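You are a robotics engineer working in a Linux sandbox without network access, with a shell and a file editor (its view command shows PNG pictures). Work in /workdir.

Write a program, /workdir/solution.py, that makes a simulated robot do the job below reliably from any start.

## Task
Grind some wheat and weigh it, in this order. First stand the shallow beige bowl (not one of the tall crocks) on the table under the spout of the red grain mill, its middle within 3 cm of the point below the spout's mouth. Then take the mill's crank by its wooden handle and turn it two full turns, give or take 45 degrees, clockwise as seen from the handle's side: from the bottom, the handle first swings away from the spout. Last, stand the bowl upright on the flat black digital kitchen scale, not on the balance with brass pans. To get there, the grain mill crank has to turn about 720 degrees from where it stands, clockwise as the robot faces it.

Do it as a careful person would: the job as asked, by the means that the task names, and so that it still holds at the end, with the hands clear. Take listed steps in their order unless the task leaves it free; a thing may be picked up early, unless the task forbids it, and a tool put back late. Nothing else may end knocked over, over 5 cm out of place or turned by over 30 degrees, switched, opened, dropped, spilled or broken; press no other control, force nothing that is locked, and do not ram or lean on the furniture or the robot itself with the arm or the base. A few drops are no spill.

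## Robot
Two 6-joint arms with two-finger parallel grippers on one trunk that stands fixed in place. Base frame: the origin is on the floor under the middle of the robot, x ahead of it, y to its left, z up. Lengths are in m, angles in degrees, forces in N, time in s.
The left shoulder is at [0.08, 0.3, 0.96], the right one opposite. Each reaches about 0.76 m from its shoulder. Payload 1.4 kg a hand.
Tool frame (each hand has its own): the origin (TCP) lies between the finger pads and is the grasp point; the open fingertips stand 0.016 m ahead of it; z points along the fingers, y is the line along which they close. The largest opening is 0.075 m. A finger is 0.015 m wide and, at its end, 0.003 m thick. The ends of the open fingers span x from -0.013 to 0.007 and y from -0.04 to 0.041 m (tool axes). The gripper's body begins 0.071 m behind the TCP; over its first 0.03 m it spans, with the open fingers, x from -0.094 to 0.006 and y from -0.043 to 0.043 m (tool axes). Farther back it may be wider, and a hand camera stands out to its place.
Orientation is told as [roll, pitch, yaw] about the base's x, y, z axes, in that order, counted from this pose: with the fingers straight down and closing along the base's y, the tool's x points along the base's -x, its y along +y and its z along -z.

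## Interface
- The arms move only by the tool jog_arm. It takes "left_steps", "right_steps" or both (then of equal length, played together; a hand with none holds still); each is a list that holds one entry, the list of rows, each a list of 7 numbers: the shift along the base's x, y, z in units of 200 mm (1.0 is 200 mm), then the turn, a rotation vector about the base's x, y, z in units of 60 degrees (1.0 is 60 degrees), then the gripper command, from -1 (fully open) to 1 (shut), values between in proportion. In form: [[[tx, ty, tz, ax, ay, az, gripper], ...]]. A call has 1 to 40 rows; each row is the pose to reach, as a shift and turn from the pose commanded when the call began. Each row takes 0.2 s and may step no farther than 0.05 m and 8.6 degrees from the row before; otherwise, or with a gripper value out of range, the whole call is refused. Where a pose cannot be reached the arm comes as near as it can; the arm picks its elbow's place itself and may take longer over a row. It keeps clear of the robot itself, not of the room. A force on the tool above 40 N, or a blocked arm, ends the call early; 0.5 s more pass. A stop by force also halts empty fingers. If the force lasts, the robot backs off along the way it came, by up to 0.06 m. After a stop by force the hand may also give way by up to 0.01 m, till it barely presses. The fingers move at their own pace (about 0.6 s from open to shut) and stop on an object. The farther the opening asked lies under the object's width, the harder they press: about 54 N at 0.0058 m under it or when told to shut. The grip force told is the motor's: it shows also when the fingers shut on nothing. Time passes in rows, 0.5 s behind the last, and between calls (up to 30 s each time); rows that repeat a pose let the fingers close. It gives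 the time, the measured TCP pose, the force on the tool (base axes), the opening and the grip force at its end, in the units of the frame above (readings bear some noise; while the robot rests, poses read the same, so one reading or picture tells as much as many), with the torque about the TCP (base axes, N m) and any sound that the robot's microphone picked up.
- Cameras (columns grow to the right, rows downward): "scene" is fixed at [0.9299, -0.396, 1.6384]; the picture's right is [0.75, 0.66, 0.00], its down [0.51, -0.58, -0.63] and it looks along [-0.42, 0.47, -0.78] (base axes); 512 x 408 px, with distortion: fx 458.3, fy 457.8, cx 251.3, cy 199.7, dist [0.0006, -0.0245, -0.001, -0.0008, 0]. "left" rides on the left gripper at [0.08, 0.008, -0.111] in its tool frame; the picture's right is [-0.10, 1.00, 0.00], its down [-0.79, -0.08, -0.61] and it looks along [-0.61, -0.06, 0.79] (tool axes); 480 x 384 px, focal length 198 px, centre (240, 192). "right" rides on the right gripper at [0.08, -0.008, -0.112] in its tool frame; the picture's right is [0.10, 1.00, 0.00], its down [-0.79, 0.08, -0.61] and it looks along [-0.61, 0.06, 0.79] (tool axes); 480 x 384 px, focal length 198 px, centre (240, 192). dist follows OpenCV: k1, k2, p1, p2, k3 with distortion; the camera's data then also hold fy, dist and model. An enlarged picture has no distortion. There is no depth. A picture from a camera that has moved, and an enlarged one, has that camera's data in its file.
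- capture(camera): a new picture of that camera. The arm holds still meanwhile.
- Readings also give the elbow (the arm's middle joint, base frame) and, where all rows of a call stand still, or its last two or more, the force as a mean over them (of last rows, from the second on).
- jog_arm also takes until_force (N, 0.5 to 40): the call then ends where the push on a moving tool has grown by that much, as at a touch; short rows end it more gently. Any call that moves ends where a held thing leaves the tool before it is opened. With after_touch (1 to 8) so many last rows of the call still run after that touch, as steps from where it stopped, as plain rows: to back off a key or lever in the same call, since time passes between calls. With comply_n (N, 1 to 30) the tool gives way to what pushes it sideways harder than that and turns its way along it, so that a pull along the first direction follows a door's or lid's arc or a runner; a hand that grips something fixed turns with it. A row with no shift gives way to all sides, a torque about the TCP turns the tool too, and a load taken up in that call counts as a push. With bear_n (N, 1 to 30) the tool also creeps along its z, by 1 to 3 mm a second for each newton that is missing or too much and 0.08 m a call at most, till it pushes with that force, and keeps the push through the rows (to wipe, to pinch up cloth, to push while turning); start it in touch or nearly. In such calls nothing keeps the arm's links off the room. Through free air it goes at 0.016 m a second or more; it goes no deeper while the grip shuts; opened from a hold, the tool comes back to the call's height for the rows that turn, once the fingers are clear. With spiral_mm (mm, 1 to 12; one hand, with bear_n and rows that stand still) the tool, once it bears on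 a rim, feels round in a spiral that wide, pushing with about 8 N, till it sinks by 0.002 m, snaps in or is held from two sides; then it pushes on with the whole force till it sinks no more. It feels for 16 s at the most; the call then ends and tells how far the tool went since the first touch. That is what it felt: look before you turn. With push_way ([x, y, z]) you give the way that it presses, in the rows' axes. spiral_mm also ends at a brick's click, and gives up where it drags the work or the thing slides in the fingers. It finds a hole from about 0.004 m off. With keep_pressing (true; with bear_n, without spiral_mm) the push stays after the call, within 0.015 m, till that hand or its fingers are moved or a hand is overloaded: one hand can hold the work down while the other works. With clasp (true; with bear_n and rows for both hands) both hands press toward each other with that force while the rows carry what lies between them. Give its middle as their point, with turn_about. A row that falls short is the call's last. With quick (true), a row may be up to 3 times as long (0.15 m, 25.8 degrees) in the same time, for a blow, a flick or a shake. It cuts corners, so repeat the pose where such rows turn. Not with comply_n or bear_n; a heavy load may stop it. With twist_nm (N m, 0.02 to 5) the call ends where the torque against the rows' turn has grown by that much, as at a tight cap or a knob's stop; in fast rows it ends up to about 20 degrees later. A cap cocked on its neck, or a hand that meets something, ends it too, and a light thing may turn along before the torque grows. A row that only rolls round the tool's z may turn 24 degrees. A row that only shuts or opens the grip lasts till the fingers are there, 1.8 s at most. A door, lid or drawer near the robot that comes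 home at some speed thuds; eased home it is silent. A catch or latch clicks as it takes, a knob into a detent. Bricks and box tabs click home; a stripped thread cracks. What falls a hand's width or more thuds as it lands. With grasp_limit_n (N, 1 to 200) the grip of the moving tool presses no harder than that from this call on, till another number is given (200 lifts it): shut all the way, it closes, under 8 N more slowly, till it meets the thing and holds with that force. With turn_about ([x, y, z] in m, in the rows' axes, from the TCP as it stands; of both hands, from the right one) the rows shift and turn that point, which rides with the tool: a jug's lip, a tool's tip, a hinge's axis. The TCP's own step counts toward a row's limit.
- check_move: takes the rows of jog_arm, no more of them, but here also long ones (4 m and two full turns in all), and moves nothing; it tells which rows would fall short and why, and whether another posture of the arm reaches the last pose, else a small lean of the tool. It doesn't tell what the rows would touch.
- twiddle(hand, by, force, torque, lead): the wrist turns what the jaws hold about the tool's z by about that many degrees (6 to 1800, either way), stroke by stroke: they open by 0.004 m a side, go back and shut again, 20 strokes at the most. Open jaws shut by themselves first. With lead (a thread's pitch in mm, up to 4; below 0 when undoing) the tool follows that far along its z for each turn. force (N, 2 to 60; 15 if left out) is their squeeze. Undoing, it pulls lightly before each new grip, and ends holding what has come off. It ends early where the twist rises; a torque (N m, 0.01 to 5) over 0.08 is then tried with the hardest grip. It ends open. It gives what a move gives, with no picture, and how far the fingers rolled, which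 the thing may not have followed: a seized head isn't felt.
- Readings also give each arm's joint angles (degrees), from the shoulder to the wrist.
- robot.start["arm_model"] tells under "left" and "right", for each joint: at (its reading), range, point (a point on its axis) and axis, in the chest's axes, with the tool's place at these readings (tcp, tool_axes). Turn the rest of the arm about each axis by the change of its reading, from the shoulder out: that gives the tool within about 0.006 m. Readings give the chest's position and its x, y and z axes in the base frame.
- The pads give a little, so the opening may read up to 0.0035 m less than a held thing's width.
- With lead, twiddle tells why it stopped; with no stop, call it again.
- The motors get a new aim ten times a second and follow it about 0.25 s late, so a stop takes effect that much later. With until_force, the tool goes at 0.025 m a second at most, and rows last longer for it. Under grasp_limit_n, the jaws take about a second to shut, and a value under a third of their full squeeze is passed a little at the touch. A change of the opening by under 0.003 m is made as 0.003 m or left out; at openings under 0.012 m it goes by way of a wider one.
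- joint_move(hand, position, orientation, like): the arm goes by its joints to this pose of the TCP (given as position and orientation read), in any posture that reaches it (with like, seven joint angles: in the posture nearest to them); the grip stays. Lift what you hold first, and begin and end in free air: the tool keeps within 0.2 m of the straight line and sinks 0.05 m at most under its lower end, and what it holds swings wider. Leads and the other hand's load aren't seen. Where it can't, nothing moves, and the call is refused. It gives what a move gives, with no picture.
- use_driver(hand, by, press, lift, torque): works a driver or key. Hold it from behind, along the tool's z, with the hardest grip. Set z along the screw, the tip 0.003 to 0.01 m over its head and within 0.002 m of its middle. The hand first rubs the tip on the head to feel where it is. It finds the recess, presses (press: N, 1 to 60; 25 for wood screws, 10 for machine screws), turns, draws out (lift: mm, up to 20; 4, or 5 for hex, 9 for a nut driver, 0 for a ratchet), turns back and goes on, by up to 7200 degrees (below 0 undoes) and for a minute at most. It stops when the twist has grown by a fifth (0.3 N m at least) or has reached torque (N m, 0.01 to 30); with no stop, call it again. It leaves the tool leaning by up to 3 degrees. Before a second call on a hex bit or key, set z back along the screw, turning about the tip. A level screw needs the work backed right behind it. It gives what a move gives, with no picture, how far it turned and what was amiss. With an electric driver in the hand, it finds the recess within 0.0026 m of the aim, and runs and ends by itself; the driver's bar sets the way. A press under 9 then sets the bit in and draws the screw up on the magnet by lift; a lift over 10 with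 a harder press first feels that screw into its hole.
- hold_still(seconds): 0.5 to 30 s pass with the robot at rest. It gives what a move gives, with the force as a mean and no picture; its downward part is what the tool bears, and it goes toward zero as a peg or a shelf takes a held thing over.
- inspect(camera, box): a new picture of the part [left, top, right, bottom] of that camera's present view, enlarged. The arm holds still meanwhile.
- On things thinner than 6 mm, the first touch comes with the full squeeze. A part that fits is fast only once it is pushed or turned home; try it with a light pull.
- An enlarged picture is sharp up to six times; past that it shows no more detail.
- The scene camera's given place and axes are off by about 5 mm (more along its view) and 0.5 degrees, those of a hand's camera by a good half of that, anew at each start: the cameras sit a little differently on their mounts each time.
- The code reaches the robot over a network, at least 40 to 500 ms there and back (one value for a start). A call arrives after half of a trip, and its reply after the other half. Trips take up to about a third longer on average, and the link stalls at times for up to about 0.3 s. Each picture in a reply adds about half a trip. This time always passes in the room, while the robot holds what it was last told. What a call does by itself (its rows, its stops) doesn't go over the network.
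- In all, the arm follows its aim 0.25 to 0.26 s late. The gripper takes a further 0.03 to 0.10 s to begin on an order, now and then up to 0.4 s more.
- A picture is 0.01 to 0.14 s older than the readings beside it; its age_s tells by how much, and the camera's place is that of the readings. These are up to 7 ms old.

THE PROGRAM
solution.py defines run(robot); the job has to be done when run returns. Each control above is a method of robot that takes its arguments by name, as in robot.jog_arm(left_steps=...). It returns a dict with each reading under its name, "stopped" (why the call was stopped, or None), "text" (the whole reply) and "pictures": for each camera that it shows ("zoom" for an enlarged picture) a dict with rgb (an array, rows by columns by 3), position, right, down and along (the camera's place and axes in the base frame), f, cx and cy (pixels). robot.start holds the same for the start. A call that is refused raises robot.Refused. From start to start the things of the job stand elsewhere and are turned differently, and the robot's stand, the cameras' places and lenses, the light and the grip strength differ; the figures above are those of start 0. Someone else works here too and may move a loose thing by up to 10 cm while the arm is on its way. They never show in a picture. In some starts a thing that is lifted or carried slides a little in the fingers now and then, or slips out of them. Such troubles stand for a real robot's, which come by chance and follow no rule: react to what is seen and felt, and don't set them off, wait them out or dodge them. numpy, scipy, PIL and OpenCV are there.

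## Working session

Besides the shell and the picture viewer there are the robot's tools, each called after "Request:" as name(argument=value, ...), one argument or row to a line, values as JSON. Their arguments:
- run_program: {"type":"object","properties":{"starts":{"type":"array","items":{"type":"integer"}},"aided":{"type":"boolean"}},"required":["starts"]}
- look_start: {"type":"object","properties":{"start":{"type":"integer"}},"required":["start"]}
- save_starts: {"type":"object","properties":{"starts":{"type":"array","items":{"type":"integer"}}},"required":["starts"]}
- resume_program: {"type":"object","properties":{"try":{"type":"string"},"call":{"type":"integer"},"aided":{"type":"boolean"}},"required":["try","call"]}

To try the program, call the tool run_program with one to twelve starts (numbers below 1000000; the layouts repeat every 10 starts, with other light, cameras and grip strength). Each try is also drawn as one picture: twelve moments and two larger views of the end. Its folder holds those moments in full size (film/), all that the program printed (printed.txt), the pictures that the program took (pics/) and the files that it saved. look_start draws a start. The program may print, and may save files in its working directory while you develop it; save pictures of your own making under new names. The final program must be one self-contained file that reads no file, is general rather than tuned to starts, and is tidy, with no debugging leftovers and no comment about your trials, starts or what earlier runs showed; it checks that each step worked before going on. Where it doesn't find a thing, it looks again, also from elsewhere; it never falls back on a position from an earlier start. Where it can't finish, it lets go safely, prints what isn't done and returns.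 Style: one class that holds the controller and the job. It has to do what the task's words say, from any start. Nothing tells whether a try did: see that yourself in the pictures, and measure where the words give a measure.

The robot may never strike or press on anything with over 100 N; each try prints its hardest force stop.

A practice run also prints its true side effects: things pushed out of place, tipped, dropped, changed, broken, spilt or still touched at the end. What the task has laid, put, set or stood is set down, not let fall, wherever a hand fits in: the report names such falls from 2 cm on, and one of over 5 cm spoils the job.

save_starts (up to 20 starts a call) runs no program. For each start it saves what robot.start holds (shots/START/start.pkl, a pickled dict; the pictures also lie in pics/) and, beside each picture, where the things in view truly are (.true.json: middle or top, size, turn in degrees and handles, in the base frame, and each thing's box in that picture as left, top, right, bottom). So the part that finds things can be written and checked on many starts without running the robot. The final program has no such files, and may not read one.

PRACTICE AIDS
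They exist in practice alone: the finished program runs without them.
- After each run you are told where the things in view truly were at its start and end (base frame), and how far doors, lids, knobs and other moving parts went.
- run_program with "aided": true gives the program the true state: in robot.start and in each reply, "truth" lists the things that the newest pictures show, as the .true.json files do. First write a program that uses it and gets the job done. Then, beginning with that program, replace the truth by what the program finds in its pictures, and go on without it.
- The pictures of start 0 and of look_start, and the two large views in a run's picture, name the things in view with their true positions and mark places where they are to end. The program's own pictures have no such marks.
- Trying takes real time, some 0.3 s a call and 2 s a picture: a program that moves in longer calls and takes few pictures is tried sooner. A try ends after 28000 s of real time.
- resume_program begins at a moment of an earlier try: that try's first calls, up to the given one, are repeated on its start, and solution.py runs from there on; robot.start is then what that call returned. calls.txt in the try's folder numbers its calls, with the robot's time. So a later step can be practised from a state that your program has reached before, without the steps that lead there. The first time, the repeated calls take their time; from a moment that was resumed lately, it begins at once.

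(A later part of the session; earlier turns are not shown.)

Request:
run_program(
  starts=[134,136,69,79,23,120],
)

```text
start 134: the program ran to its end; ended at 409 s after 158 calls; force stops 0; side effects: none; picture: runs/043_start134/film.png
truly, at the start (base frame, m): flour bowl middle [0.904, -0.306, 0.871], turned -161.0 degrees; grain mill catching spot top [0.704, -0.159, 0.84], turned -135.0 degrees; grain mill crank middle [0.66, 0.061, 0.952], turned to -0.0 degrees (shut 0.0, open 360.0); kitchen scale pan top [0.543, -0.337, 0.858], turned 45.0 degrees; kitchen scale middle [0.556, -0.349, 0.849], turned 45.0 degrees; kitchen scale tare button middle [0.655, -0.371, 0.859], slid to -0.0 (shut 0.0, open 0.002)
truly, at the end (base frame, m): flour bowl middle [0.539, -0.338, 0.889], turned 125.0 degrees; grain mill catching spot top [0.704, -0.159, 0.84], turned -135.0 degrees; grain mill crank middle [0.664, 0.064, 0.952], turned to 723.4 degrees (shut 0.0, open 360.0); kitchen scale pan top [0.543, -0.337, 0.858], turned 45.0 degrees; right balance tray middle [0.223, -0.796, 0.958], turned to 0.0 degrees (shut -12.0, open 12.0); balance beam middle [0.311, -0.707, 0.921], turned to -0.0 degrees (shut -9.0, open 9.0); half kilo weight middle [0.028, -0.792, 0.87], turned -135.0 degrees; left balance tray middle [0.399, -0.619, 0.958], turned to 0.0 degrees (shut -12.0, open 12.0); kitchen balance middle [0.311, -0.707, 0.92], turned -135.0 degrees; two hundred gram weight middle [-0.018, -0.838, 0.862], turned -135.0 degrees; two hundred gram weight middle [-0.057, -0.877, 0.862], turned -135.0 degrees
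truly, parts that move: grain mill crank turns from 0 (shut) to 360 (open) degrees: -0 at the start, -0 to 723.5 on the way, 723.4 at the end; kitchen scale tare button slides from 0 (shut) to 2 (open) mm: -0 at the start, -0 to -0 on the way, -0 at the end; utensil drawer slides from 0 (shut) to 319 (open) mm: 0 at the start, 0 to 0 on the way, 0 at the end; left balance tray turns from -12 (shut) to 12 (open) degrees: 0 at the start, 0 to 0 on the way, 0 at the end; balance beam turns from -9 (shut) to 9 (open) degrees: -0 at the start, -0 to -0 on the way, -0 at the end; right balance tray turns from -12 (shut) to 12 (open) degrees: 0 at the start, 0 to 0 on the way, 0 at the end
The wheat is ground and the bowl stands on the scale.

start 136: the program ran to its end; ended at 347 s after 136 calls; force stops 0; side effects: none; picture: runs/043_start136/film.png
truly, at the start (base frame, m): flour bowl middle [0.764, -0.38, 0.871], turned -117.0 degrees; grain mill catching spot top [0.704, -0.159, 0.84], turned -135.0 degrees; grain mill crank middle [0.66, 0.061, 0.952], turned to -0.0 degrees (shut 0.0, open 360.0); kitchen scale pan top [0.522, -0.409, 0.858], turned 45.0 degrees; left balance tray middle [0.399, -0.619, 0.958], turned to 0.0 degrees (shut -12.0, open 12.0); balance beam middle [0.311, -0.707, 0.921], turned to -0.0 degrees (shut -9.0, open 9.0); kitchen balance middle [0.311, -0.707, 0.92], turned -135.0 degrees; right balance tray middle [0.223, -0.796, 0.958], turned to 0.0 degrees (shut -12.0, open 12.0); kitchen scale middle [0.534, -0.422, 0.849], turned 45.0 degrees; kitchen scale tare button middle [0.634, -0.443, 0.859], slid to -0.0 (shut 0.0, open 0.002)
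truly, at the end (base frame, m): flour bowl middle [0.514, -0.409, 0.889], turned 171.0 degrees; grain mill catching spot top [0.704, -0.159, 0.84], turned -135.0 degrees; grain mill crank middle [0.662, 0.062, 0.952], turned to 721.3 degrees (shut 0.0, open 360.0); kitchen scale pan top [0.522, -0.409, 0.858], turned 45.0 degrees; right balance tray middle [0.223, -0.796, 0.958], turned to 0.0 degrees (shut -12.0, open 12.0); balance beam middle [0.311, -0.707, 0.921], turned to -0.0 degrees (shut -9.0, open 9.0); left balance tray middle [0.399, -0.619, 0.958], turned to 0.0 degrees (shut -12.0, open 12.0); half kilo weight middle [0.028, -0.792, 0.87], turned -135.0 degrees; kitchen balance middle [0.311, -0.707, 0.92], turned -135.0 degrees; two hundred gram weight middle [-0.018, -0.838, 0.862], turned -135.0 degrees; two hundred gram weight middle [-0.057, -0.877, 0.862], turned -135.0 degrees
truly, parts that move: grain mill crank turns from 0 (shut) to 360 (open) degrees: -0 at the start, -0 to 721.3 on the way, 721.3 at the end; left balance tray turns from -12 (shut) to 12 (open) degrees: 0 at the start, 0 to 0 on the way, 0 at the end; balance beam turns from -9 (shut) to 9 (open) degrees: -0 at the start, -0 to -0 on the way, -0 at the end; right balance tray turns from -12 (shut) to 12 (open) degrees: 0 at the start, 0 to 0 on the way, 0 at the end; kitchen scale tare button slides from 0 (shut) to 2 (open) mm: -0 at the start, -0 to -0 on the way, -0 at the end; utensil drawer slides from 0 (shut) to 319 (open) mm: 0 at the start, 0 to 0 on the way, 0 at the end
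The wheat is ground and the bowl stands on the scale.

start 69: the program ran to its end; ended at 396 s after 172 calls; force stops 0; side effects: none; picture: runs/043_start69/film.png
truly, at the start (base frame, m): flour bowl middle [0.823, -0.273, 0.871], turned -8.0 degrees; grain mill catching spot top [0.739, -0.124, 0.84], turned -135.0 degrees; grain mill crank middle [0.696, 0.096, 0.952], turned to -0.0 degrees (shut 0.0, open 360.0); kitchen scale pan top [0.489, -0.305, 0.858], turned 45.0 degrees; kitchen scale middle [0.502, -0.318, 0.849], turned 45.0 degrees; kitchen scale tare button middle [0.602, -0.34, 0.859], slid to -0.0 (shut 0.0, open 0.002); left balance tray middle [0.435, -0.583, 0.958], turned to 0.0 degrees (shut -12.0, open 12.0); utensil drawer middle [0.631, -0.339, 0.712], slid to 0.0 (shut 0.0, open 0.319); kitchen balance middle [0.346, -0.672, 0.92], turned -135.0 degrees; balance beam middle [0.346, -0.672, 0.921], turned to -0.0 degrees (shut -9.0, open 9.0)
truly, at the end (base frame, m): flour bowl middle [0.489, -0.301, 0.889], turned -4.0 degrees; grain mill catching spot top [0.739, -0.124, 0.84], turned -135.0 degrees; grain mill crank middle [0.693, 0.093, 0.952], turned to 717.4 degrees (shut 0.0, open 360.0); kitchen scale pan top [0.489, -0.305, 0.858], turned 45.0 degrees; right balance tray middle [0.258, -0.76, 0.958], turned to 0.0 degrees (shut -12.0, open 12.0); half kilo weight middle [0.064, -0.757, 0.87], turned -135.0 degrees; balance beam middle [0.346, -0.672, 0.921], turned to -0.0 degrees (shut -9.0, open 9.0); two hundred gram weight middle [0.018, -0.803, 0.862], turned -135.0 degrees; left balance tray middle [0.435, -0.583, 0.958], turned to 0.0 degrees (shut -12.0, open 12.0); kitchen balance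 middle [0.346, -0.672, 0.92], turned -135.0 degrees; two hundred gram weight middle [-0.021, -0.841, 0.862], turned -135.0 degrees; hundred gram weight middle [-0.057, -0.877, 0.858], turned -135.0 degrees
truly, parts that move: grain mill crank turns from 0 (shut) to 360 (open) degrees: -0 at the start, -0 to 717.4 on the way, 717.4 at the end; kitchen scale tare button slides from 0 (shut) to 2 (open) mm: -0 at the start, -0 to -0 on the way, -0 at the end; left balance tray turns from -12 (shut) to 12 (open) degrees: 0 at the start, 0 to 0 on the way, 0 at the end; utensil drawer slides from 0 (shut) to 319 (open) mm: 0 at the start, 0 to 0 on the way, 0 at the end; balance beam turns from -9 (shut) to 9 (open) degrees: -0 at the start, -0 to -0 on the way, -0 at the end; right balance tray turns from -12 (shut) to 12 (open) degrees: 0 at the start, 0 to 0 on the way, 0 at the end; dial turns from 0 (shut) to 355 (open) degrees: 0 at the start, 0 to 0 on the way, 0 at the end; tool drawer slides from 0 (shut) to 319 (open) mm: 0 at the start, 0 to 0 on the way, 0 at the end
The wheat is ground and the bowl stands on the scale.

start 79: the program ran to its end; ended at 365 s after 159 calls; force stops 0; side effects: none; picture: runs/043_start79/film.png
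truly, at the start (base frame, m): flour bowl middle [0.823, -0.273, 0.871], turned -8.0 degrees; grain mill catching spot top [0.739, -0.124, 0.84], turned -135.0 degrees; grain mill crank middle [0.696, 0.096, 0.952], turned to -0.0 degrees (shut 0.0, open 360.0); kitchen scale pan top [0.489, -0.305, 0.858], turned 45.0 degrees; kitchen scale middle [0.502, -0.318, 0.849], turned 45.0 degrees; kitchen scale tare button middle [0.602, -0.34, 0.859], slid to -0.0 (shut 0.0, open 0.002); left balance tray middle [0.435, -0.583, 0.958], turned to 0.0 degrees (shut -12.0, open 12.0); utensil drawer middle [0.631, -0.339, 0.712], slid to 0.0 (shut 0.0, open 0.319); kitchen balance middle [0.346, -0.672, 0.92], turned -135.0 degrees; balance beam middle [0.346, -0.672, 0.921], turned to -0.0 degrees (shut -9.0, open 9.0)
truly, at the end (base frame, m): flour bowl middle [0.477, -0.306, 0.889], turned -15.0 degrees; grain mill catching spot top [0.739, -0.124, 0.84], turned -135.0 degrees; grain mill crank middle [0.693, 0.094, 0.952], turned to 717.7 degrees (shut 0.0, open 360.0); kitchen scale pan top [0.489, -0.305, 0.858], turned 45.0 degrees; right balance tray middle [0.258, -0.76, 0.958], turned to 0.0 degrees (shut -12.0, open 12.0); half kilo weight middle [0.064, -0.757, 0.87], turned -135.0 degrees; balance beam middle [0.346, -0.672, 0.921], turned to -0.0 degrees (shut -9.0, open 9.0); two hundred gram weight middle [0.018, -0.803, 0.862], turned -135.0 degrees; left balance tray middle [0.435, -0.583, 0.958], turned to 0.0 degrees (shut -12.0, open 12.0); kitchen balance middle [0.346, -0.672, 0.92], turned -135.0 degrees; two hundred gram weight middle [-0.021, -0.841, 0.862], turned -135.0 degrees; hundred gram weight middle [-0.057, -0.877, 0.858], turned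 -135.0 degrees
truly, parts that move: grain mill crank turns from 0 (shut) to 360 (open) degrees: -0 at the start, -0.4 to 717.7 on the way, 717.7 at the end; kitchen scale tare button slides from 0 (shut) to 2 (open) mm: -0 at the start, -0 to -0 on the way, -0 at the end; left balance tray turns from -12 (shut) to 12 (open) degrees: 0 at the start, 0 to 0 on the way, 0 at the end; utensil drawer slides from 0 (shut) to 319 (open) mm: 0 at the start, 0 to 0 on the way, 0 at the end; balance beam turns from -9 (shut) to 9 (open) degrees: -0 at the start, -0 to -0 on the way, -0 at the end; right balance tray turns from -12 (shut) to 12 (open) degrees: 0 at the start, 0 to 0 on the way, 0 at the end; dial turns from 0 (shut) to 355 (open) degrees: 0 at the start, 0 to 0 on the way, 0 at the end; tool drawer slides from 0 (shut) to 319 (open) mm: 0 at the start, 0 to 0 on the way, 0 at the end
The wheat is ground and the bowl stands on the scale.

start 23: the program ran to its end; ended at 296 s after 119 calls; force stops 0; side effects: none; picture: runs/043_start23/film.png
truly, at the start (base frame, m): flour bowl middle [0.721, -0.156, 0.871], turned -167.0 degrees; grain mill catching spot top [0.704, -0.088, 0.84], turned -135.0 degrees; grain mill crank middle [0.66, 0.132, 0.952], turned to -0.0 degrees (shut 0.0, open 360.0); kitchen scale pan top [0.536, -0.273, 0.858], turned 45.0 degrees; kitchen scale middle [0.549, -0.286, 0.849], turned 45.0 degrees; kitchen scale tare button middle [0.648, -0.308, 0.859], slid to -0.0 (shut 0.0, open 0.002); left balance tray middle [0.4, -0.548, 0.958], turned to 0.0 degrees (shut -12.0, open 12.0); utensil drawer middle [0.596, -0.304, 0.712], slid to 0.0 (shut 0.0, open 0.319); kitchen balance middle [0.311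, -0.636, 0.92], turned -135.0 degrees; balance beam middle [0.311, -0.636, 0.921], turned to -0.0 degrees (shut -9.0, open 9.0)
truly, at the end (base frame, m): flour bowl middle [0.541, -0.26, 0.889], turned 134.0 degrees; grain mill catching spot top [0.704, -0.088, 0.84], turned -135.0 degrees; grain mill crank middle [0.662, 0.133, 0.952], turned to 721.2 degrees (shut 0.0, open 360.0); kitchen scale pan top [0.536, -0.273, 0.858], turned 45.0 degrees; right balance tray middle [0.223, -0.725, 0.958], turned to 0.0 degrees (shut -12.0, open 12.0); half kilo weight middle [0.028, -0.721, 0.87], turned -135.0 degrees; balance beam middle [0.311, -0.636, 0.921], turned to -0.0 degrees (shut -9.0, open 9.0); kitchen balance middle [0.311, -0.636, 0.92], turned -135.0 degrees; left balance tray middle [0.4, -0.548, 0.958], turned to 0.0 degrees (shut -12.0, open 12.0); two hundred gram weight middle [-0.018, -0.767, 0.862], turned -135.0 degrees; two hundred gram weight middle [-0.057, -0.806, 0.862], turned -135.0 degrees; hundred gram weight middle [-0.092, -0.841, 0.858], turned -135.0 degrees
truly, parts that move: grain mill crank turns from 0 (shut) to 360 (open) degrees: -0 at the start, -0 to 721.2 on the way, 721.2 at the end; kitchen scale tare button slides from 0 (shut) to 2 (open) mm: -0 at the start, -0 to -0 on the way, -0 at the end; left balance tray turns from -12 (shut) to 12 (open) degrees: 0 at the start, 0 to 0 on the way, 0 at the end; utensil drawer slides from 0 (shut) to 319 (open) mm: 0 at the start, 0 to 0 on the way, 0 at the end; balance beam turns from -9 (shut) to 9 (open) degrees: -0 at the start, -0 to -0 on the way, -0 at the end; right balance tray turns from -12 (shut) to 12 (open) degrees: 0 at the start, 0 to 0 on the way, 0 at the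 end; dial turns from 0 (shut) to 355 (open) degrees: 0 at the start, 0 to 0 on the way, 0 at the end; tool drawer slides from 0 (shut) to 319 (open) mm: 0 at the start, 0 to 0 on the way, 0 at the end
The wheat is ground and the bowl stands on the scale.

start 120: the program ran to its end; ended at 401 s after 166 calls; force stops 0; side effects: none; picture: runs/043_start120/film.png
truly, at the start (base frame, m): flour bowl middle [0.735, 0.114, 0.871], turned 109.0 degrees; grain mill catching spot top [0.71, 0.185, 0.84], turned -90.0 degrees; grain mill crank middle [0.524, 0.31, 0.952], turned to -0.0 degrees (shut 0.0, open 360.0); kitchen scale pan top [0.676, -0.12, 0.858], turned 90.0 degrees; kitchen scale middle [0.694, -0.12, 0.849], turned 90.0 degrees; left balance tray middle [0.82, -0.355, 0.958], turned to 0.0 degrees (shut -12.0, open 12.0)
truly, at the end (base frame, m): flour bowl middle [0.672, -0.122, 0.889], turned 150.0 degrees; grain mill catching spot top [0.71, 0.185, 0.84], turned -90.0 degrees; grain mill crank middle [0.524, 0.311, 0.952], turned to 720.8 degrees (shut 0.0, open 360.0); kitchen scale pan top [0.676, -0.12, 0.858], turned 90.0 degrees
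truly, parts that move: grain mill crank turns from 0 (shut) to 360 (open) degrees: -0 at the start, -0 to 720.8 on the way, 720.8 at the end; left balance tray turns from -12 (shut) to 12 (open) degrees: 0 at the start, 0 to 0 on the way, 0 at the end; kitchen scale tare button slides from 0 (shut) to 2 (open) mm: -0 at the start, -0 to -0 on the way, -0 at the end; utensil drawer slides from 0 (shut) to 319 (open) mm: 0 at the start, 0 to 0 on the way, 0 at the end; right balance tray turns from -12 (shut) to 12 (open) degrees: 0 at the start, 0 to 0 on the way, 0 at the end; balance beam turns from -9 (shut) to 9 (open) degrees: -0 at the start, -0 to -0 on the way, -0 at the end
The wheat is ground and the bowl stands on the scale.
```

```bash
cd /workdir/dev; export OMP_NUM_THREADS=1; cat spout2.py; python spout2.py 043_start134 043_start136 043_start69 043_start79 043_start23 043_start120
```

```text
# usage: spout2.py RUN : bowl (on the table) against the true goal, camera error taken from the bowl's true start
import sys,glob,json,pickle,types
from PIL import Image
from sol import *
np.set_printoptions(suppress=True,precision=3)
def load(f):
    d=json.load(open(f[:-4]+'.json'))
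    p={k:(np.array(v) if isinstance(v,list) else v) for k,v in d.items()};p['rgb']=np.array(Image.open(f).convert('RGB'));return p
def go(run,verbose):
    s=int(run.split('start')[1]);lay=s%10;true={}
    for k in range(lay,80,10):
        for n in ('scene','left','right'):
            for t in json.load(open(f'/workdir/shots/{k}/pics/000_{n}.true.json'))['things']: true.setdefault(t['name'],t)
    goal=np.array(true['grain mill catching spot']['top'][:2]);b0=np.array(true['flour bowl']['centre'][:2])
    j=GrindAndWeigh(types.SimpleNamespace(start=pickle.load(open(f'/workdir/shots/{lay}/start.pkl','rb'))))
    j.hidden=lambda p,pts,px: np.zeros(len(pts),bool)
    files=sorted(glob.glob(f'/workdir/runs/{run}/pics/*_scene.png'));seen=[]
    for f in files:
        p=j.prepared(load(f))
        if 'mill' not in j.things and not j.locate(p,'mill'): continue
        p['position']=p['position']+j.scene_shift
        if j.spot(p,'bowl'): seen.append((f.split('/')[-1][:3],j.things['bowl'][:3,3].copy()))
        ok=j.spot(p,'scale')
        if verbose: print(f[-13:-10],'bowl',j.things['bowl'][:3,3],'scale',ok and j.things['scale'][:3,3])
    off=b0-seen[0][1][:2]
    print(run,'camera offset mm',(off*1e3).round(0),'mill goal seen-true mm',((j.place('mill')[:2]-goal)*1e3).round(0))
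    print('   to spout mm:',' '.join(f'{n}:{1e3*np.linalg.norm(b[:2]+off-goal):.0f}' for n,b in seen))
for r in sys.argv[1:]: go(r.rstrip('v'),r.endswith('v'))
043_start134 camera offset mm [-11.  -4.] mill goal seen-true mm [12.  1.]
   to spout mm: 000:248 001:248 002:248 003:248 017:248 056:61 062:61 077:6 086:7 093:7 112:7 127:7 142:7 155:7 166:7 181:276 184:243 190:239
043_start136 camera offset mm [11.  4.] mill goal seen-true mm [-7. -3.]
   to spout mm: 000:229 001:229 002:229 003:229 018:229 040:8 051:4 061:8 068:8 083:8 100:8 115:8 129:8 140:8 155:348 158:318 165:315
043_start69 camera offset mm [-1. -6.] mill goal seen-true mm [2. 2.]
   to spout mm: 000:171 001:171 002:171 003:171 014:171 042:23 052:14 060:14 076:14 094:14 110:14 126:14 138:14 149:14 172:151 179:151 192:326 195:310 203:307
043_start79 camera offset mm [-4.  0.] mill goal seen-true mm [ 4. -1.]
   to spout mm: 000:171 001:171 002:171 003:171 014:171 042:12 054:3 064:1 071:1 087:1 106:1 124:1 138:1 149:1 160:1 178:353 181:317 189:318
043_start23 camera offset mm [ 5. -1.] mill goal seen-true mm [-5. -2.]
   to spout mm: 000:70 001:70 002:70 003:70 014:70 031:10 041:10 049:10 066:10 082:10 099:10 112:10 124:10 136:278 139:238 147:234
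043_start120 camera offset mm [-6. 12.] mill goal seen-true mm [ 6. -8.]
   to spout mm: 000:75 001:75 002:75 003:75 014:75 030:4 042:9 050:9 069:9 085:9 100:9 116:10 128:9 135:9 157:131 165:130 177:319 180:305 185:336 188:310 196:312
```

View /workdir/runs/043_start134/film.png

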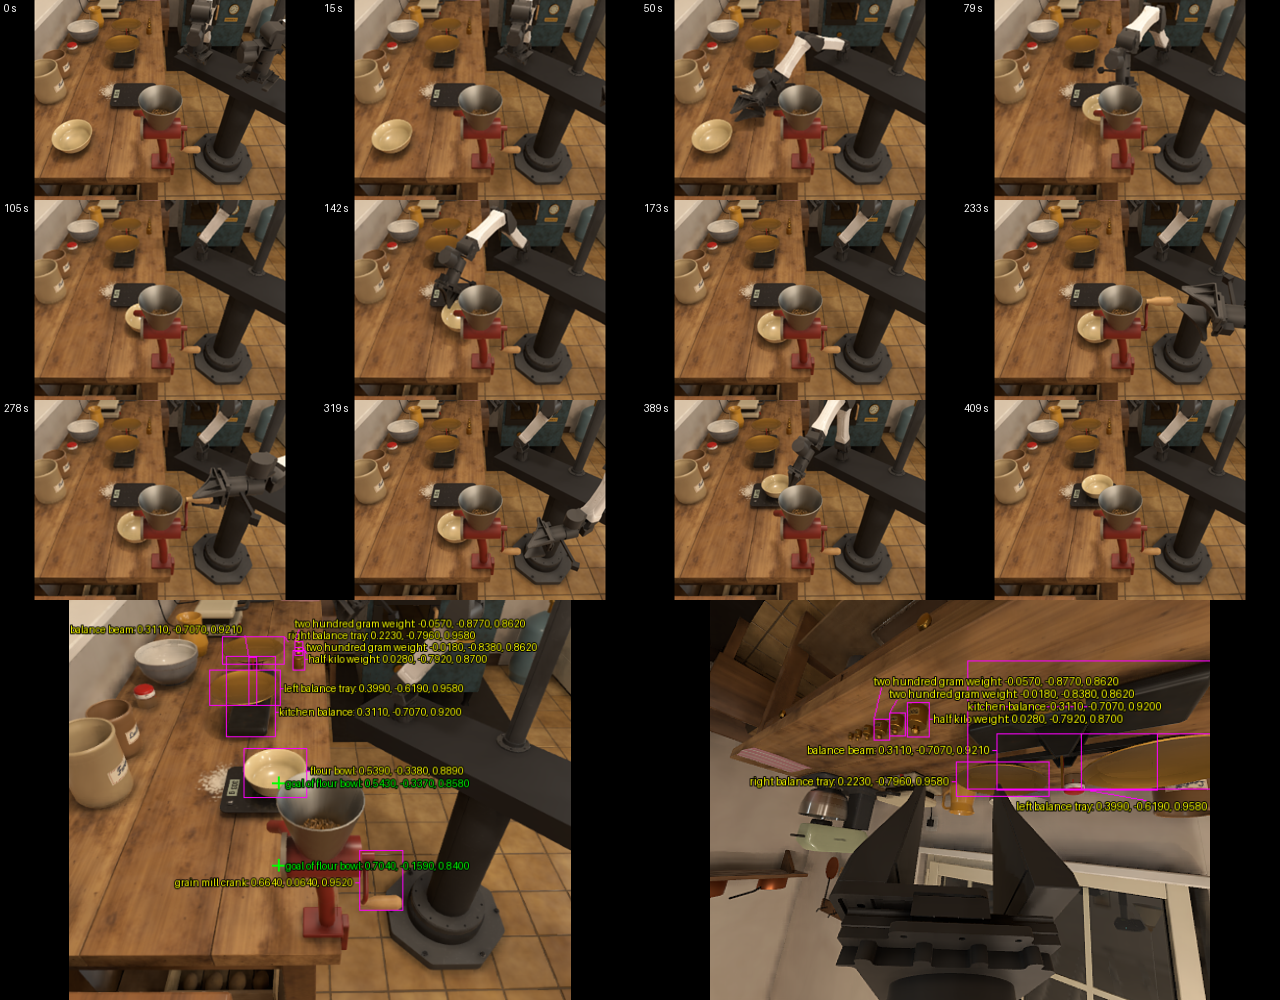

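Request:
run_program(
  starts=[140,141,142,143,144,145,146,147,148,149],
)

```text
start 140: the program ran to its end; ended at 395 s after 165 calls; force stops 0; side effects: none; picture: runs/044_start140/film.png
truly, at the start (base frame, m): flour bowl middle [0.735, 0.114, 0.871], turned 109.0 degrees; grain mill catching spot top [0.71, 0.185, 0.84], turned -90.0 degrees; grain mill crank middle [0.524, 0.31, 0.952], turned to -0.0 degrees (shut 0.0, open 360.0); kitchen scale pan top [0.676, -0.12, 0.858], turned 90.0 degrees; kitchen scale middle [0.694, -0.12, 0.849], turned 90.0 degrees; left balance tray middle [0.82, -0.355, 0.958], turned to 0.0 degrees (shut -12.0, open 12.0)
truly, at the end (base frame, m): flour bowl middle [0.675, -0.112, 0.889], turned 147.0 degrees; grain mill catching spot top [0.71, 0.185, 0.84], turned -90.0 degrees; grain mill crank middle [0.524, 0.312, 0.952], turned to 721.4 degrees (shut 0.0, open 360.0); kitchen scale pan top [0.676, -0.12, 0.858], turned 90.0 degrees
truly, parts that move: grain mill crank turns from 0 (shut) to 360 (open) degrees: -0 at the start, -0 to 721.4 on the way, 721.4 at the end; left balance tray turns from -12 (shut) to 12 (open) degrees: 0 at the start, 0 to 0 on the way, 0 at the end; kitchen scale tare button slides from 0 (shut) to 2 (open) mm: -0 at the start, -0 to -0 on the way, -0 at the end; utensil drawer slides from 0 (shut) to 319 (open) mm: 0 at the start, 0 to 0 on the way, 0 at the end; balance beam turns from -9 (shut) to 9 (open) degrees: -0 at the start, -0 to -0 on the way, -0 at the end; right balance tray turns from -12 (shut) to 12 (open) degrees: 0 at the start, 0 to 0 on the way, 0 at the end
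The wheat is ground and the bowl stands on the scale.

start 141: the program ran to its end; ended at 407 s after 157 calls; force stops 0; side effects: none; picture: runs/044_start141/film.png
truly, at the start (base frame, m): flour bowl middle [0.669, 0.251, 0.871], turned -67.0 degrees; grain mill catching spot top [0.66, 0.335, 0.84], turned -90.0 degrees; grain mill crank middle [0.474, 0.46, 0.952], turned to -0.0 degrees (shut 0.0, open 360.0); kitchen scale pan top [0.615, 0.03, 0.858], turned 90.0 degrees; kitchen scale middle [0.633, 0.03, 0.849], turned 90.0 degrees; half kilo weight middle [0.63, -0.59, 0.87], turned -90.0 degrees; kitchen balance middle [0.77, -0.33, 0.92], turned -90.0 degrees; balance beam middle [0.77, -0.33, 0.921], turned to -0.0 degrees (shut -9.0, open 9.0); kitchen scale tare button middle [0.719, 0.085, 0.859], slid to -0.0 (shut 0.0, open 0.002); left balance tray middle [0.77, -0.205, 0.958], turned to 0.0 degrees (shut -12.0, open 12.0); right balance tray middle [0.77, -0.455, 0.958], turned to 0.0 degrees (shut -12.0, open 12.0); utensil drawer middle [0.736, 0.107, 0.712], slid to 0.0 (shut 0.0, open 0.319); two hundred gram weight middle [0.63, -0.655, 0.862], turned -90.0 degrees; tool drawer middle [0.736, -0.53, 0.712], slid to 0.0 (shut 0.0, open 0.319)
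truly, at the end (base frame, m): flour bowl middle [0.617, 0.044, 0.889], turned -55.0 degrees; grain mill catching spot top [0.66, 0.335, 0.84], turned -90.0 degrees; grain mill crank middle [0.474, 0.451, 0.953], turned to 714.1 degrees (shut 0.0, open 360.0); kitchen scale pan top [0.615, 0.03, 0.858], turned 90.0 degrees
truly, parts that move: grain mill crank turns from 0 (shut) to 360 (open) degrees: -0 at the start, -0 to 714.3 on the way, 714.1 at the end; balance beam turns from -9 (shut) to 9 (open) degrees: -0 at the start, -0 to -0 on the way, -0 at the end; kitchen scale tare button slides from 0 (shut) to 2 (open) mm: -0 at the start, -0 to -0 on the way, -0 at the end; left balance tray turns from -12 (shut) to 12 (open) degrees: 0 at the start, 0 to 0 on the way, 0 at the end; right balance tray turns from -12 (shut) to 12 (open) degrees: 0 at the start, 0 to 0 on the way, 0 at the end; utensil drawer slides from 0 (shut) to 319 (open) mm: 0 at the start, 0 to 0 on the way, 0 at the end; tool drawer slides from 0 (shut) to 319 (open) mm: 0 at the start, 0 to 0 on the way, 0 at the end
The wheat is ground and the bowl stands on the scale.

start 142: the program ran to its end; ended at 562 s after 197 calls; force stops 0; side effects: none; picture: runs/044_start142/film.png
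truly, at the start (base frame, m): flour bowl middle [0.762, -0.084, 0.871], turned -42.0 degrees; grain mill catching spot top [0.51, -0.015, 0.84], turned -90.0 degrees; grain mill crank middle [0.324, 0.11, 0.952], turned to -0.0 degrees (shut 0.0, open 360.0); kitchen scale pan top [0.593, -0.32, 0.858], turned 90.0 degrees; kitchen scale middle [0.611, -0.32, 0.849], turned 90.0 degrees; utensil drawer middle [0.586, -0.243, 0.712], slid to 0.0 (shut 0.0, open 0.319); kitchen scale tare button middle [0.697, -0.265, 0.859], slid to -0.0 (shut 0.0, open 0.002); left balance tray middle [0.62, -0.555, 0.958], turned to 0.0 degrees (shut -12.0, open 12.0); kitchen balance middle [0.62, -0.68, 0.92], turned -90.0 degrees; balance beam middle [0.62, -0.68, 0.921], turned to -0.0 degrees (shut -9.0, open 9.0); napkin drawer middle [0.743, 0.563, 0.77], slid to -0.0 (shut 0.0, open 0.319)
truly, at the end (base frame, m): flour bowl middle [0.585, -0.315, 0.889], turned -45.0 degrees; grain mill catching spot top [0.51, -0.015, 0.84], turned -90.0 degrees; grain mill crank middle [0.324, 0.107, 0.952], turned to 718.3 degrees (shut 0.0, open 360.0); kitchen scale pan top [0.593, -0.32, 0.858], turned 90.0 degrees
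truly, parts that move: grain mill crank turns from 0 (shut) to 360 (open) degrees: -0 at the start, -0 to 718.3 on the way, 718.3 at the end; utensil drawer slides from 0 (shut) to 319 (open) mm: 0 at the start, 0 to 0 on the way, 0 at the end; kitchen scale tare button slides from 0 (shut) to 2 (open) mm: -0 at the start, -0 to -0 on the way, -0 at the end; left balance tray turns from -12 (shut) to 12 (open) degrees: 0 at the start, 0 to 0 on the way, 0 at the end; balance beam turns from -9 (shut) to 9 (open) degrees: -0 at the start, -0 to -0 on the way, -0 at the end; napkin drawer slides from 0 (shut) to 319 (open) mm: -0 at the start, -0 to -0 on the way, -0 at the end; right balance tray turns from -12 (shut) to 12 (open) degrees: 0 at the start, 0 to 0 on the way, 0 at the end
The wheat is ground and the bowl stands on the scale.

start 143: the program ran to its end; ended at 415 s after 142 calls; force stops 0; side effects: none; picture: runs/044_start143/film.png
truly, at the start (base frame, m): flour bowl middle [0.721, -0.156, 0.871], turned -167.0 degrees; grain mill catching spot top [0.704, -0.088, 0.84], turned -135.0 degrees; grain mill crank middle [0.66, 0.132, 0.952], turned to -0.0 degrees (shut 0.0, open 360.0); kitchen scale pan top [0.536, -0.273, 0.858], turned 45.0 degrees; kitchen scale middle [0.549, -0.286, 0.849], turned 45.0 degrees; kitchen scale tare button middle [0.648, -0.308, 0.859], slid to -0.0 (shut 0.0, open 0.002); left balance tray middle [0.4, -0.548, 0.958], turned to 0.0 degrees (shut -12.0, open 12.0); utensil drawer middle [0.596, -0.304, 0.712], slid to 0.0 (shut 0.0, open 0.319); kitchen balance middle [0.311, -0.636, 0.92], turned -135.0 degrees
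truly, at the end (base frame, m): flour bowl middle [0.528, -0.27, 0.889], turned 149.0 degrees; grain mill catching spot top [0.704, -0.088, 0.84], turned -135.0 degrees; grain mill crank middle [0.656, 0.128, 0.952], turned to 716.4 degrees (shut 0.0, open 360.0); kitchen scale pan top [0.536, -0.273, 0.858], turned 45.0 degrees; right balance tray middle [0.202, -0.762, 0.958], turned to -0.1 degrees (shut -12.0, open 12.0); balance beam middle [0.287, -0.671, 0.921], turned to 0.1 degrees (shut -9.0, open 9.0); half kilo weight middle [0.028, -0.721, 0.87], turned -135.0 degrees; left balance tray middle [0.373, -0.58, 0.959], turned to -0.1 degrees (shut -12.0, open 12.0); kitchen balance middle [0.287, -0.671, 0.92], turned -133.0 degrees; two hundred gram weight middle [-0.018, -0.767, 0.862], turned -135.0 degrees; two hundred gram weight middle [-0.057, -0.806, 0.862], turned -135.0 degrees; hundred gram weight middle [-0.092, -0.841, 0.858], turned -135.0 degrees; tool drawer middle [0.146, -0.754, 0.712], slid to 0.0 (shut 0.0, open 0.319)
truly, parts that move: grain mill crank turns from 0 (shut) to 360 (open) degrees: -0 at the start, -0 to 716.4 on the way, 716.4 at the end; kitchen scale tare button slides from 0 (shut) to 2 (open) mm: -0 at the start, -0 to -0 on the way, -0 at the end; left balance tray turns from -12 (shut) to 12 (open) degrees: 0 at the start, -4.8 to 0 on the way, -0.1 at the end; utensil drawer slides from 0 (shut) to 319 (open) mm: 0 at the start, 0 to 0 on the way, 0 at the end; balance beam turns from -9 (shut) to 9 (open) degrees: 0.1 at the start, 0.1 to 0.1 on the way, 0.1 at the end; tool drawer slides from 0 (shut) to 319 (open) mm: 0 at the start, 0 to 0 on the way, 0 at the end; right balance tray turns from -12 (shut) to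 12 (open) degrees: -0.1 at the start, -0.1 to -0.1 on the way, -0.1 at the end
The wheat is ground and the bowl stands on the scale.

start 144: the program ran to its end; ended at 352 s after 148 calls; force stops 0; side effects: none; picture: runs/044_start144/film.png
truly, at the start (base frame, m): flour bowl middle [0.904, -0.306, 0.871], turned -161.0 degrees; grain mill catching spot top [0.704, -0.159, 0.84], turned -135.0 degrees; grain mill crank middle [0.66, 0.061, 0.952], turned to -0.0 degrees (shut 0.0, open 360.0); kitchen scale pan top [0.543, -0.337, 0.858], turned 45.0 degrees; kitchen scale middle [0.556, -0.349, 0.849], turned 45.0 degrees; kitchen scale tare button middle [0.655, -0.371, 0.859], slid to -0.0 (shut 0.0, open 0.002)
truly, at the end (base frame, m): flour bowl middle [0.535, -0.333, 0.889], turned -175.0 degrees; grain mill catching spot top [0.704, -0.159, 0.84], turned -135.0 degrees; grain mill crank middle [0.663, 0.063, 0.952], turned to 722.1 degrees (shut 0.0, open 360.0); kitchen scale pan top [0.543, -0.337, 0.858], turned 45.0 degrees; left balance tray middle [0.399, -0.619, 0.958], turned to 0.0 degrees (shut -12.0, open 12.0); balance beam middle [0.311, -0.707, 0.921], turned to -0.0 degrees (shut -9.0, open 9.0); kitchen balance middle [0.311, -0.707, 0.92], turned -135.0 degrees; kitchen scale middle [0.556, -0.349, 0.849], turned 45.0 degrees; right balance tray middle [0.223, -0.796, 0.958], turned to 0.0 degrees (shut -12.0, open 12.0)
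truly, parts that move: grain mill crank turns from 0 (shut) to 360 (open) degrees: -0 at the start, -0 to 722.1 on the way, 722.1 at the end; kitchen scale tare button slides from 0 (shut) to 2 (open) mm: -0 at the start, -0 to -0 on the way, -0 at the end; utensil drawer slides from 0 (shut) to 319 (open) mm: 0 at the start, 0 to 0 on the way, 0 at the end; left balance tray turns from -12 (shut) to 12 (open) degrees: 0 at the start, 0 to 0 on the way, 0 at the end; balance beam turns from -9 (shut) to 9 (open) degrees: -0 at the start, -0 to -0 on the way, -0 at the end; right balance tray turns from -12 (shut) to 12 (open) degrees: 0 at the start, 0 to 0 on the way, 0 at the end
The wheat is ground and the bowl stands on the scale.

start 145: the program ran to its end; ended at 326 s after 123 calls; force stops 0; side effects: none; picture: runs/044_start145/film.png
truly, at the start (base frame, m): flour bowl middle [0.728, -0.472, 0.871], turned -109.0 degrees; grain mill catching spot top [0.562, -0.301, 0.84], turned -135.0 degrees; grain mill crank middle [0.519, -0.081, 0.952], turned to -0.0 degrees (shut 0.0, open 360.0); kitchen scale pan top [0.406, -0.576, 0.858], turned 45.0 degrees; left balance tray middle [0.258, -0.76, 0.958], turned to 0.0 degrees (shut -12.0, open 12.0); kitchen scale middle [0.419, -0.588, 0.849], turned 45.0 degrees; kitchen balance middle [0.17, -0.849, 0.92], turned -135.0 degrees; kitchen scale tare button middle [0.518, -0.61, 0.859], slid to -0.0 (shut 0.0, open 0.002)
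truly, at the end (base frame, m): flour bowl middle [0.414, -0.575, 0.889], turned -138.0 degrees; grain mill catching spot top [0.562, -0.301, 0.84], turned -135.0 degrees; grain mill crank middle [0.51, -0.089, 0.953], turned to 712.1 degrees (shut 0.0, open 360.0); kitchen scale pan top [0.406, -0.576, 0.858], turned 45.0 degrees; left balance tray middle [0.258, -0.76, 0.958], turned to 0.0 degrees (shut -12.0, open 12.0); balance beam middle [0.17, -0.848, 0.921], turned to -0.0 degrees (shut -9.0, open 9.0); soap drawer middle [0.086, 0.751, 0.752], slid to 0.0 (shut 0.0, open 0.19); kitchen balance middle [0.17, -0.849, 0.92], turned -135.0 degrees; kitchen scale middle [0.419, -0.588, 0.849], turned 45.0 degrees; right balance tray middle [0.081, -0.937, 0.958], turned to 0.0 degrees (shut -12.0, open 12.0)
truly, parts that move: grain mill crank turns from 0 (shut) to 360 (open) degrees: -0 at the start, -0 to 712.2 on the way, 712.1 at the end; left balance tray turns from -12 (shut) to 12 (open) degrees: 0 at the start, 0 to 0 on the way, 0 at the end; kitchen scale tare button slides from 0 (shut) to 2 (open) mm: -0 at the start, -0 to -0 on the way, -0 at the end; soap drawer slides from 0 (shut) to 190 (open) mm: 0 at the start, 0 to 0 on the way, 0 at the end; coffee mill crank turns from 0 (shut) to 360 (open) degrees: 0 at the start, 0 to 0 on the way, 0 at the end; utensil drawer slides from 0 (shut) to 319 (open) mm: 0 at the start, 0 to 0 on the way, 0 at the end; right balance tray turns from -12 (shut) to 12 (open) degrees: 0 at the start, 0 to 0 on the way, 0 at the end; balance beam turns from -9 (shut) to 9 (open) degrees: -0 at the start, -0 to -0 on the way, -0 at the end
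The wheat is ground and the bowl stands on the scale.

start 146: the program ran to its end; ended at 347 s after 139 calls; force stops 1, the hardest at 40 N; side effects: none; picture: runs/044_start146/film.png
truly, at the start (base frame, m): flour bowl middle [0.764, -0.38, 0.871], turned -117.0 degrees; grain mill catching spot top [0.704, -0.159, 0.84], turned -135.0 degrees; grain mill crank middle [0.66, 0.061, 0.952], turned to -0.0 degrees (shut 0.0, open 360.0); kitchen scale pan top [0.522, -0.409, 0.858], turned 45.0 degrees; left balance tray middle [0.399, -0.619, 0.958], turned to 0.0 degrees (shut -12.0, open 12.0); balance beam middle [0.311, -0.707, 0.921], turned to -0.0 degrees (shut -9.0, open 9.0); kitchen balance middle [0.311, -0.707, 0.92], turned -135.0 degrees; kitchen scale middle [0.534, -0.422, 0.849], turned 45.0 degrees; kitchen scale tare button middle [0.634, -0.443, 0.859], slid to -0.0 (shut 0.0, open 0.002)
truly, at the end (base frame, m): flour bowl middle [0.524, -0.403, 0.889], turned -174.0 degrees; grain mill catching spot top [0.704, -0.159, 0.84], turned -135.0 degrees; grain mill crank middle [0.656, 0.056, 0.953], turned to 716.0 degrees (shut 0.0, open 360.0); kitchen scale pan top [0.522, -0.409, 0.858], turned 45.0 degrees; right balance tray middle [0.223, -0.796, 0.958], turned to 0.0 degrees (shut -12.0, open 12.0); balance beam middle [0.311, -0.707, 0.921], turned to -0.0 degrees (shut -9.0, open 9.0); half kilo weight middle [0.028, -0.792, 0.87], turned -135.0 degrees; left balance tray middle [0.399, -0.619, 0.958], turned to 0.0 degrees (shut -12.0, open 12.0); kitchen balance middle [0.311, -0.707, 0.92], turned -135.0 degrees; two hundred gram weight middle [-0.018, -0.838, 0.862], turned -135.0 degrees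; two hundred gram weight middle [-0.057, -0.877, 0.862], turned -135.0 degrees
truly, parts that move: grain mill crank turns from 0 (shut) to 360 (open) degrees: -0 at the start, -0 to 716.1 on the way, 716 at the end; left balance tray turns from -12 (shut) to 12 (open) degrees: 0 at the start, 0 to 0 on the way, 0 at the end; balance beam turns from -9 (shut) to 9 (open) degrees: -0 at the start, -0 to -0 on the way, -0 at the end; kitchen scale tare button slides from 0 (shut) to 2 (open) mm: -0 at the start, -0 to -0 on the way, -0 at the end; utensil drawer slides from 0 (shut) to 319 (open) mm: 0 at the start, 0 to 0 on the way, 0 at the end; soap drawer slides from 0 (shut) to 190 (open) mm: 0 at the start, 0 to 0 on the way, 0 at the end; right balance tray turns from -12 (shut) to 12 (open) degrees: 0 at the start, 0 to 0 on the way, 0 at the end
The wheat is ground and the bowl stands on the scale.

start 147: the program ran to its end; ended at 303 s after 124 calls; force stops 0; side effects: none; picture: runs/044_start147/film.png
truly, at the start (base frame, m): flour bowl middle [0.754, -0.372, 0.871], turned -147.0 degrees; grain mill catching spot top [0.668, -0.194, 0.84], turned -135.0 degrees; grain mill crank middle [0.625, 0.026, 0.952], turned to -0.0 degrees (shut 0.0, open 360.0); kitchen scale pan top [0.434, -0.392, 0.858], turned 45.0 degrees; kitchen scale middle [0.447, -0.404, 0.849], turned 45.0 degrees; kitchen scale tare button middle [0.547, -0.426, 0.859], slid to -0.0 (shut 0.0, open 0.002); utensil drawer middle [0.561, -0.41, 0.712], slid to 0.0 (shut 0.0, open 0.319); left balance tray middle [0.364, -0.654, 0.958], turned to 0.0 degrees (shut -12.0, open 12.0)
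truly, at the end (base frame, m): flour bowl middle [0.434, -0.38, 0.889], turned -178.0 degrees; grain mill catching spot top [0.668, -0.194, 0.84], turned -135.0 degrees; grain mill crank middle [0.628, 0.028, 0.952], turned to 722.6 degrees (shut 0.0, open 360.0); kitchen scale pan top [0.434, -0.392, 0.858], turned 45.0 degrees; balance beam middle [0.276, -0.742, 0.921], turned to -0.0 degrees (shut -9.0, open 9.0); left balance tray middle [0.364, -0.654, 0.958], turned to 0.0 degrees (shut -12.0, open 12.0); right balance tray middle [0.187, -0.831, 0.958], turned to 0.0 degrees (shut -12.0, open 12.0); kitchen balance middle [0.276, -0.742, 0.92], turned -135.0 degrees; half kilo weight middle [-0.007, -0.827, 0.87], turned -135.0 degrees; two hundred gram weight middle [-0.053, -0.873, 0.862], turned -135.0 degrees
truly, parts that move: grain mill crank turns from 0 (shut) to 360 (open) degrees: -0 at the start, -0.2 to 722.6 on the way, 722.6 at the end; kitchen scale tare button slides from 0 (shut) to 2 (open) mm: -0 at the start, -0 to -0 on the way, -0 at the end; utensil drawer slides from 0 (shut) to 319 (open) mm: 0 at the start, 0 to 0 on the way, 0 at the end; left balance tray turns from -12 (shut) to 12 (open) degrees: 0 at the start, 0 to 0 on the way, 0 at the end; soap drawer slides from 0 (shut) to 190 (open) mm: 0 at the start, 0 to 0 on the way, 0 at the end; balance beam turns from -9 (shut) to 9 (open) degrees: -0 at the start, -0 to -0 on the way, -0 at the end; right balance tray turns from -12 (shut) to 12 (open) degrees: 0 at the start, 0 to 0 on the way, 0 at the end
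The wheat is ground and the bowl stands on the scale.

start 148: the program ran to its end; ended at 402 s after 168 calls; force stops 0; side effects: none; picture: runs/044_start148/film.png
truly, at the start (base frame, m): flour bowl middle [0.767, 0.143, 0.871], turned 175.0 degrees; grain mill catching spot top [0.71, 0.185, 0.84], turned -90.0 degrees; grain mill crank middle [0.524, 0.31, 0.952], turned to -0.0 degrees (shut 0.0, open 360.0); kitchen scale pan top [0.648, -0.12, 0.858], turned 90.0 degrees; kitchen scale middle [0.666, -0.12, 0.849], turned 90.0 degrees; kitchen scale tare button middle [0.752, -0.065, 0.859], slid to -0.0 (shut 0.0, open 0.002); left balance tray middle [0.82, -0.355, 0.958], turned to 0.0 degrees (shut -12.0, open 12.0)
truly, at the end (base frame, m): flour bowl middle [0.642, -0.11, 0.889], turned -171.0 degrees; grain mill catching spot top [0.71, 0.185, 0.84], turned -90.0 degrees; grain mill crank middle [0.524, 0.308, 0.952], turned to 718.5 degrees (shut 0.0, open 360.0); kitchen scale pan top [0.648, -0.12, 0.858], turned 90.0 degrees
truly, parts that move: grain mill crank turns from 0 (shut) to 360 (open) degrees: -0 at the start, -0 to 718.5 on the way, 718.5 at the end; kitchen scale tare button slides from 0 (shut) to 2 (open) mm: -0 at the start, -0 to -0 on the way, -0 at the end; left balance tray turns from -12 (shut) to 12 (open) degrees: 0 at the start, 0 to 0 on the way, 0 at the end; utensil drawer slides from 0 (shut) to 319 (open) mm: 0 at the start, 0 to 0 on the way, 0 at the end
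The wheat is ground and the bowl stands on the scale.

start 149: the program ran to its end; ended at 400 s after 172 calls; force stops 1, the hardest at 40 N; side effects: none; picture: runs/044_start149/film.png
truly, at the start (base frame, m): flour bowl middle [0.823, -0.273, 0.871], turned -8.0 degrees; grain mill catching spot top [0.739, -0.124, 0.84], turned -135.0 degrees; grain mill crank middle [0.696, 0.096, 0.952], turned to -0.0 degrees (shut 0.0, open 360.0); kitchen scale pan top [0.489, -0.305, 0.858], turned 45.0 degrees; kitchen scale middle [0.502, -0.318, 0.849], turned 45.0 degrees; kitchen scale tare button middle [0.602, -0.34, 0.859], slid to -0.0 (shut 0.0, open 0.002); left balance tray middle [0.435, -0.583, 0.958], turned to 0.0 degrees (shut -12.0, open 12.0); utensil drawer middle [0.631, -0.339, 0.712], slid to 0.0 (shut 0.0, open 0.319); kitchen balance middle [0.346, -0.672, 0.92], turned -135.0 degrees; balance beam middle [0.346, -0.672, 0.921], turned to -0.0 degrees (shut -9.0, open 9.0)
truly, at the end (base frame, m): flour bowl middle [0.478, -0.306, 0.889], turned -45.0 degrees; grain mill catching spot top [0.739, -0.124, 0.84], turned -135.0 degrees; grain mill crank middle [0.69, 0.09, 0.953], turned to 714.7 degrees (shut 0.0, open 360.0); kitchen scale pan top [0.489, -0.305, 0.858], turned 45.0 degrees; right balance tray middle [0.258, -0.76, 0.958], turned to 0.0 degrees (shut -12.0, open 12.0); half kilo weight middle [0.064, -0.757, 0.87], turned -135.0 degrees; balance beam middle [0.346, -0.672, 0.921], turned to -0.0 degrees (shut -9.0, open 9.0); two hundred gram weight middle [0.018, -0.803, 0.862], turned -135.0 degrees; kitchen balance middle [0.346, -0.672, 0.92], turned -135.0 degrees; left balance tray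 middle [0.435, -0.583, 0.958], turned to 0.0 degrees (shut -12.0, open 12.0); two hundred gram weight middle [-0.021, -0.841, 0.862], turned -135.0 degrees; hundred gram weight middle [-0.057, -0.877, 0.858], turned -135.0 degrees
truly, parts that move: grain mill crank turns from 0 (shut) to 360 (open) degrees: -0 at the start, -2.1 to 714.9 on the way, 714.7 at the end; kitchen scale tare button slides from 0 (shut) to 2 (open) mm: -0 at the start, -0 to -0 on the way, -0 at the end; left balance tray turns from -12 (shut) to 12 (open) degrees: 0 at the start, 0 to 0 on the way, 0 at the end; utensil drawer slides from 0 (shut) to 319 (open) mm: 0 at the start, 0 to 0 on the way, 0 at the end; balance beam turns from -9 (shut) to 9 (open) degrees: -0 at the start, -0 to -0 on the way, -0 at the end; right balance tray turns from -12 (shut) to 12 (open) degrees: 0 at the start, 0 to 0 on the way, 0 at the end; dial turns from 0 (shut) to 355 (open) degrees: 0 at the start, 0 to 0 on the way, 0 at the end
The wheat is ground and the bowl stands on the scale.
```

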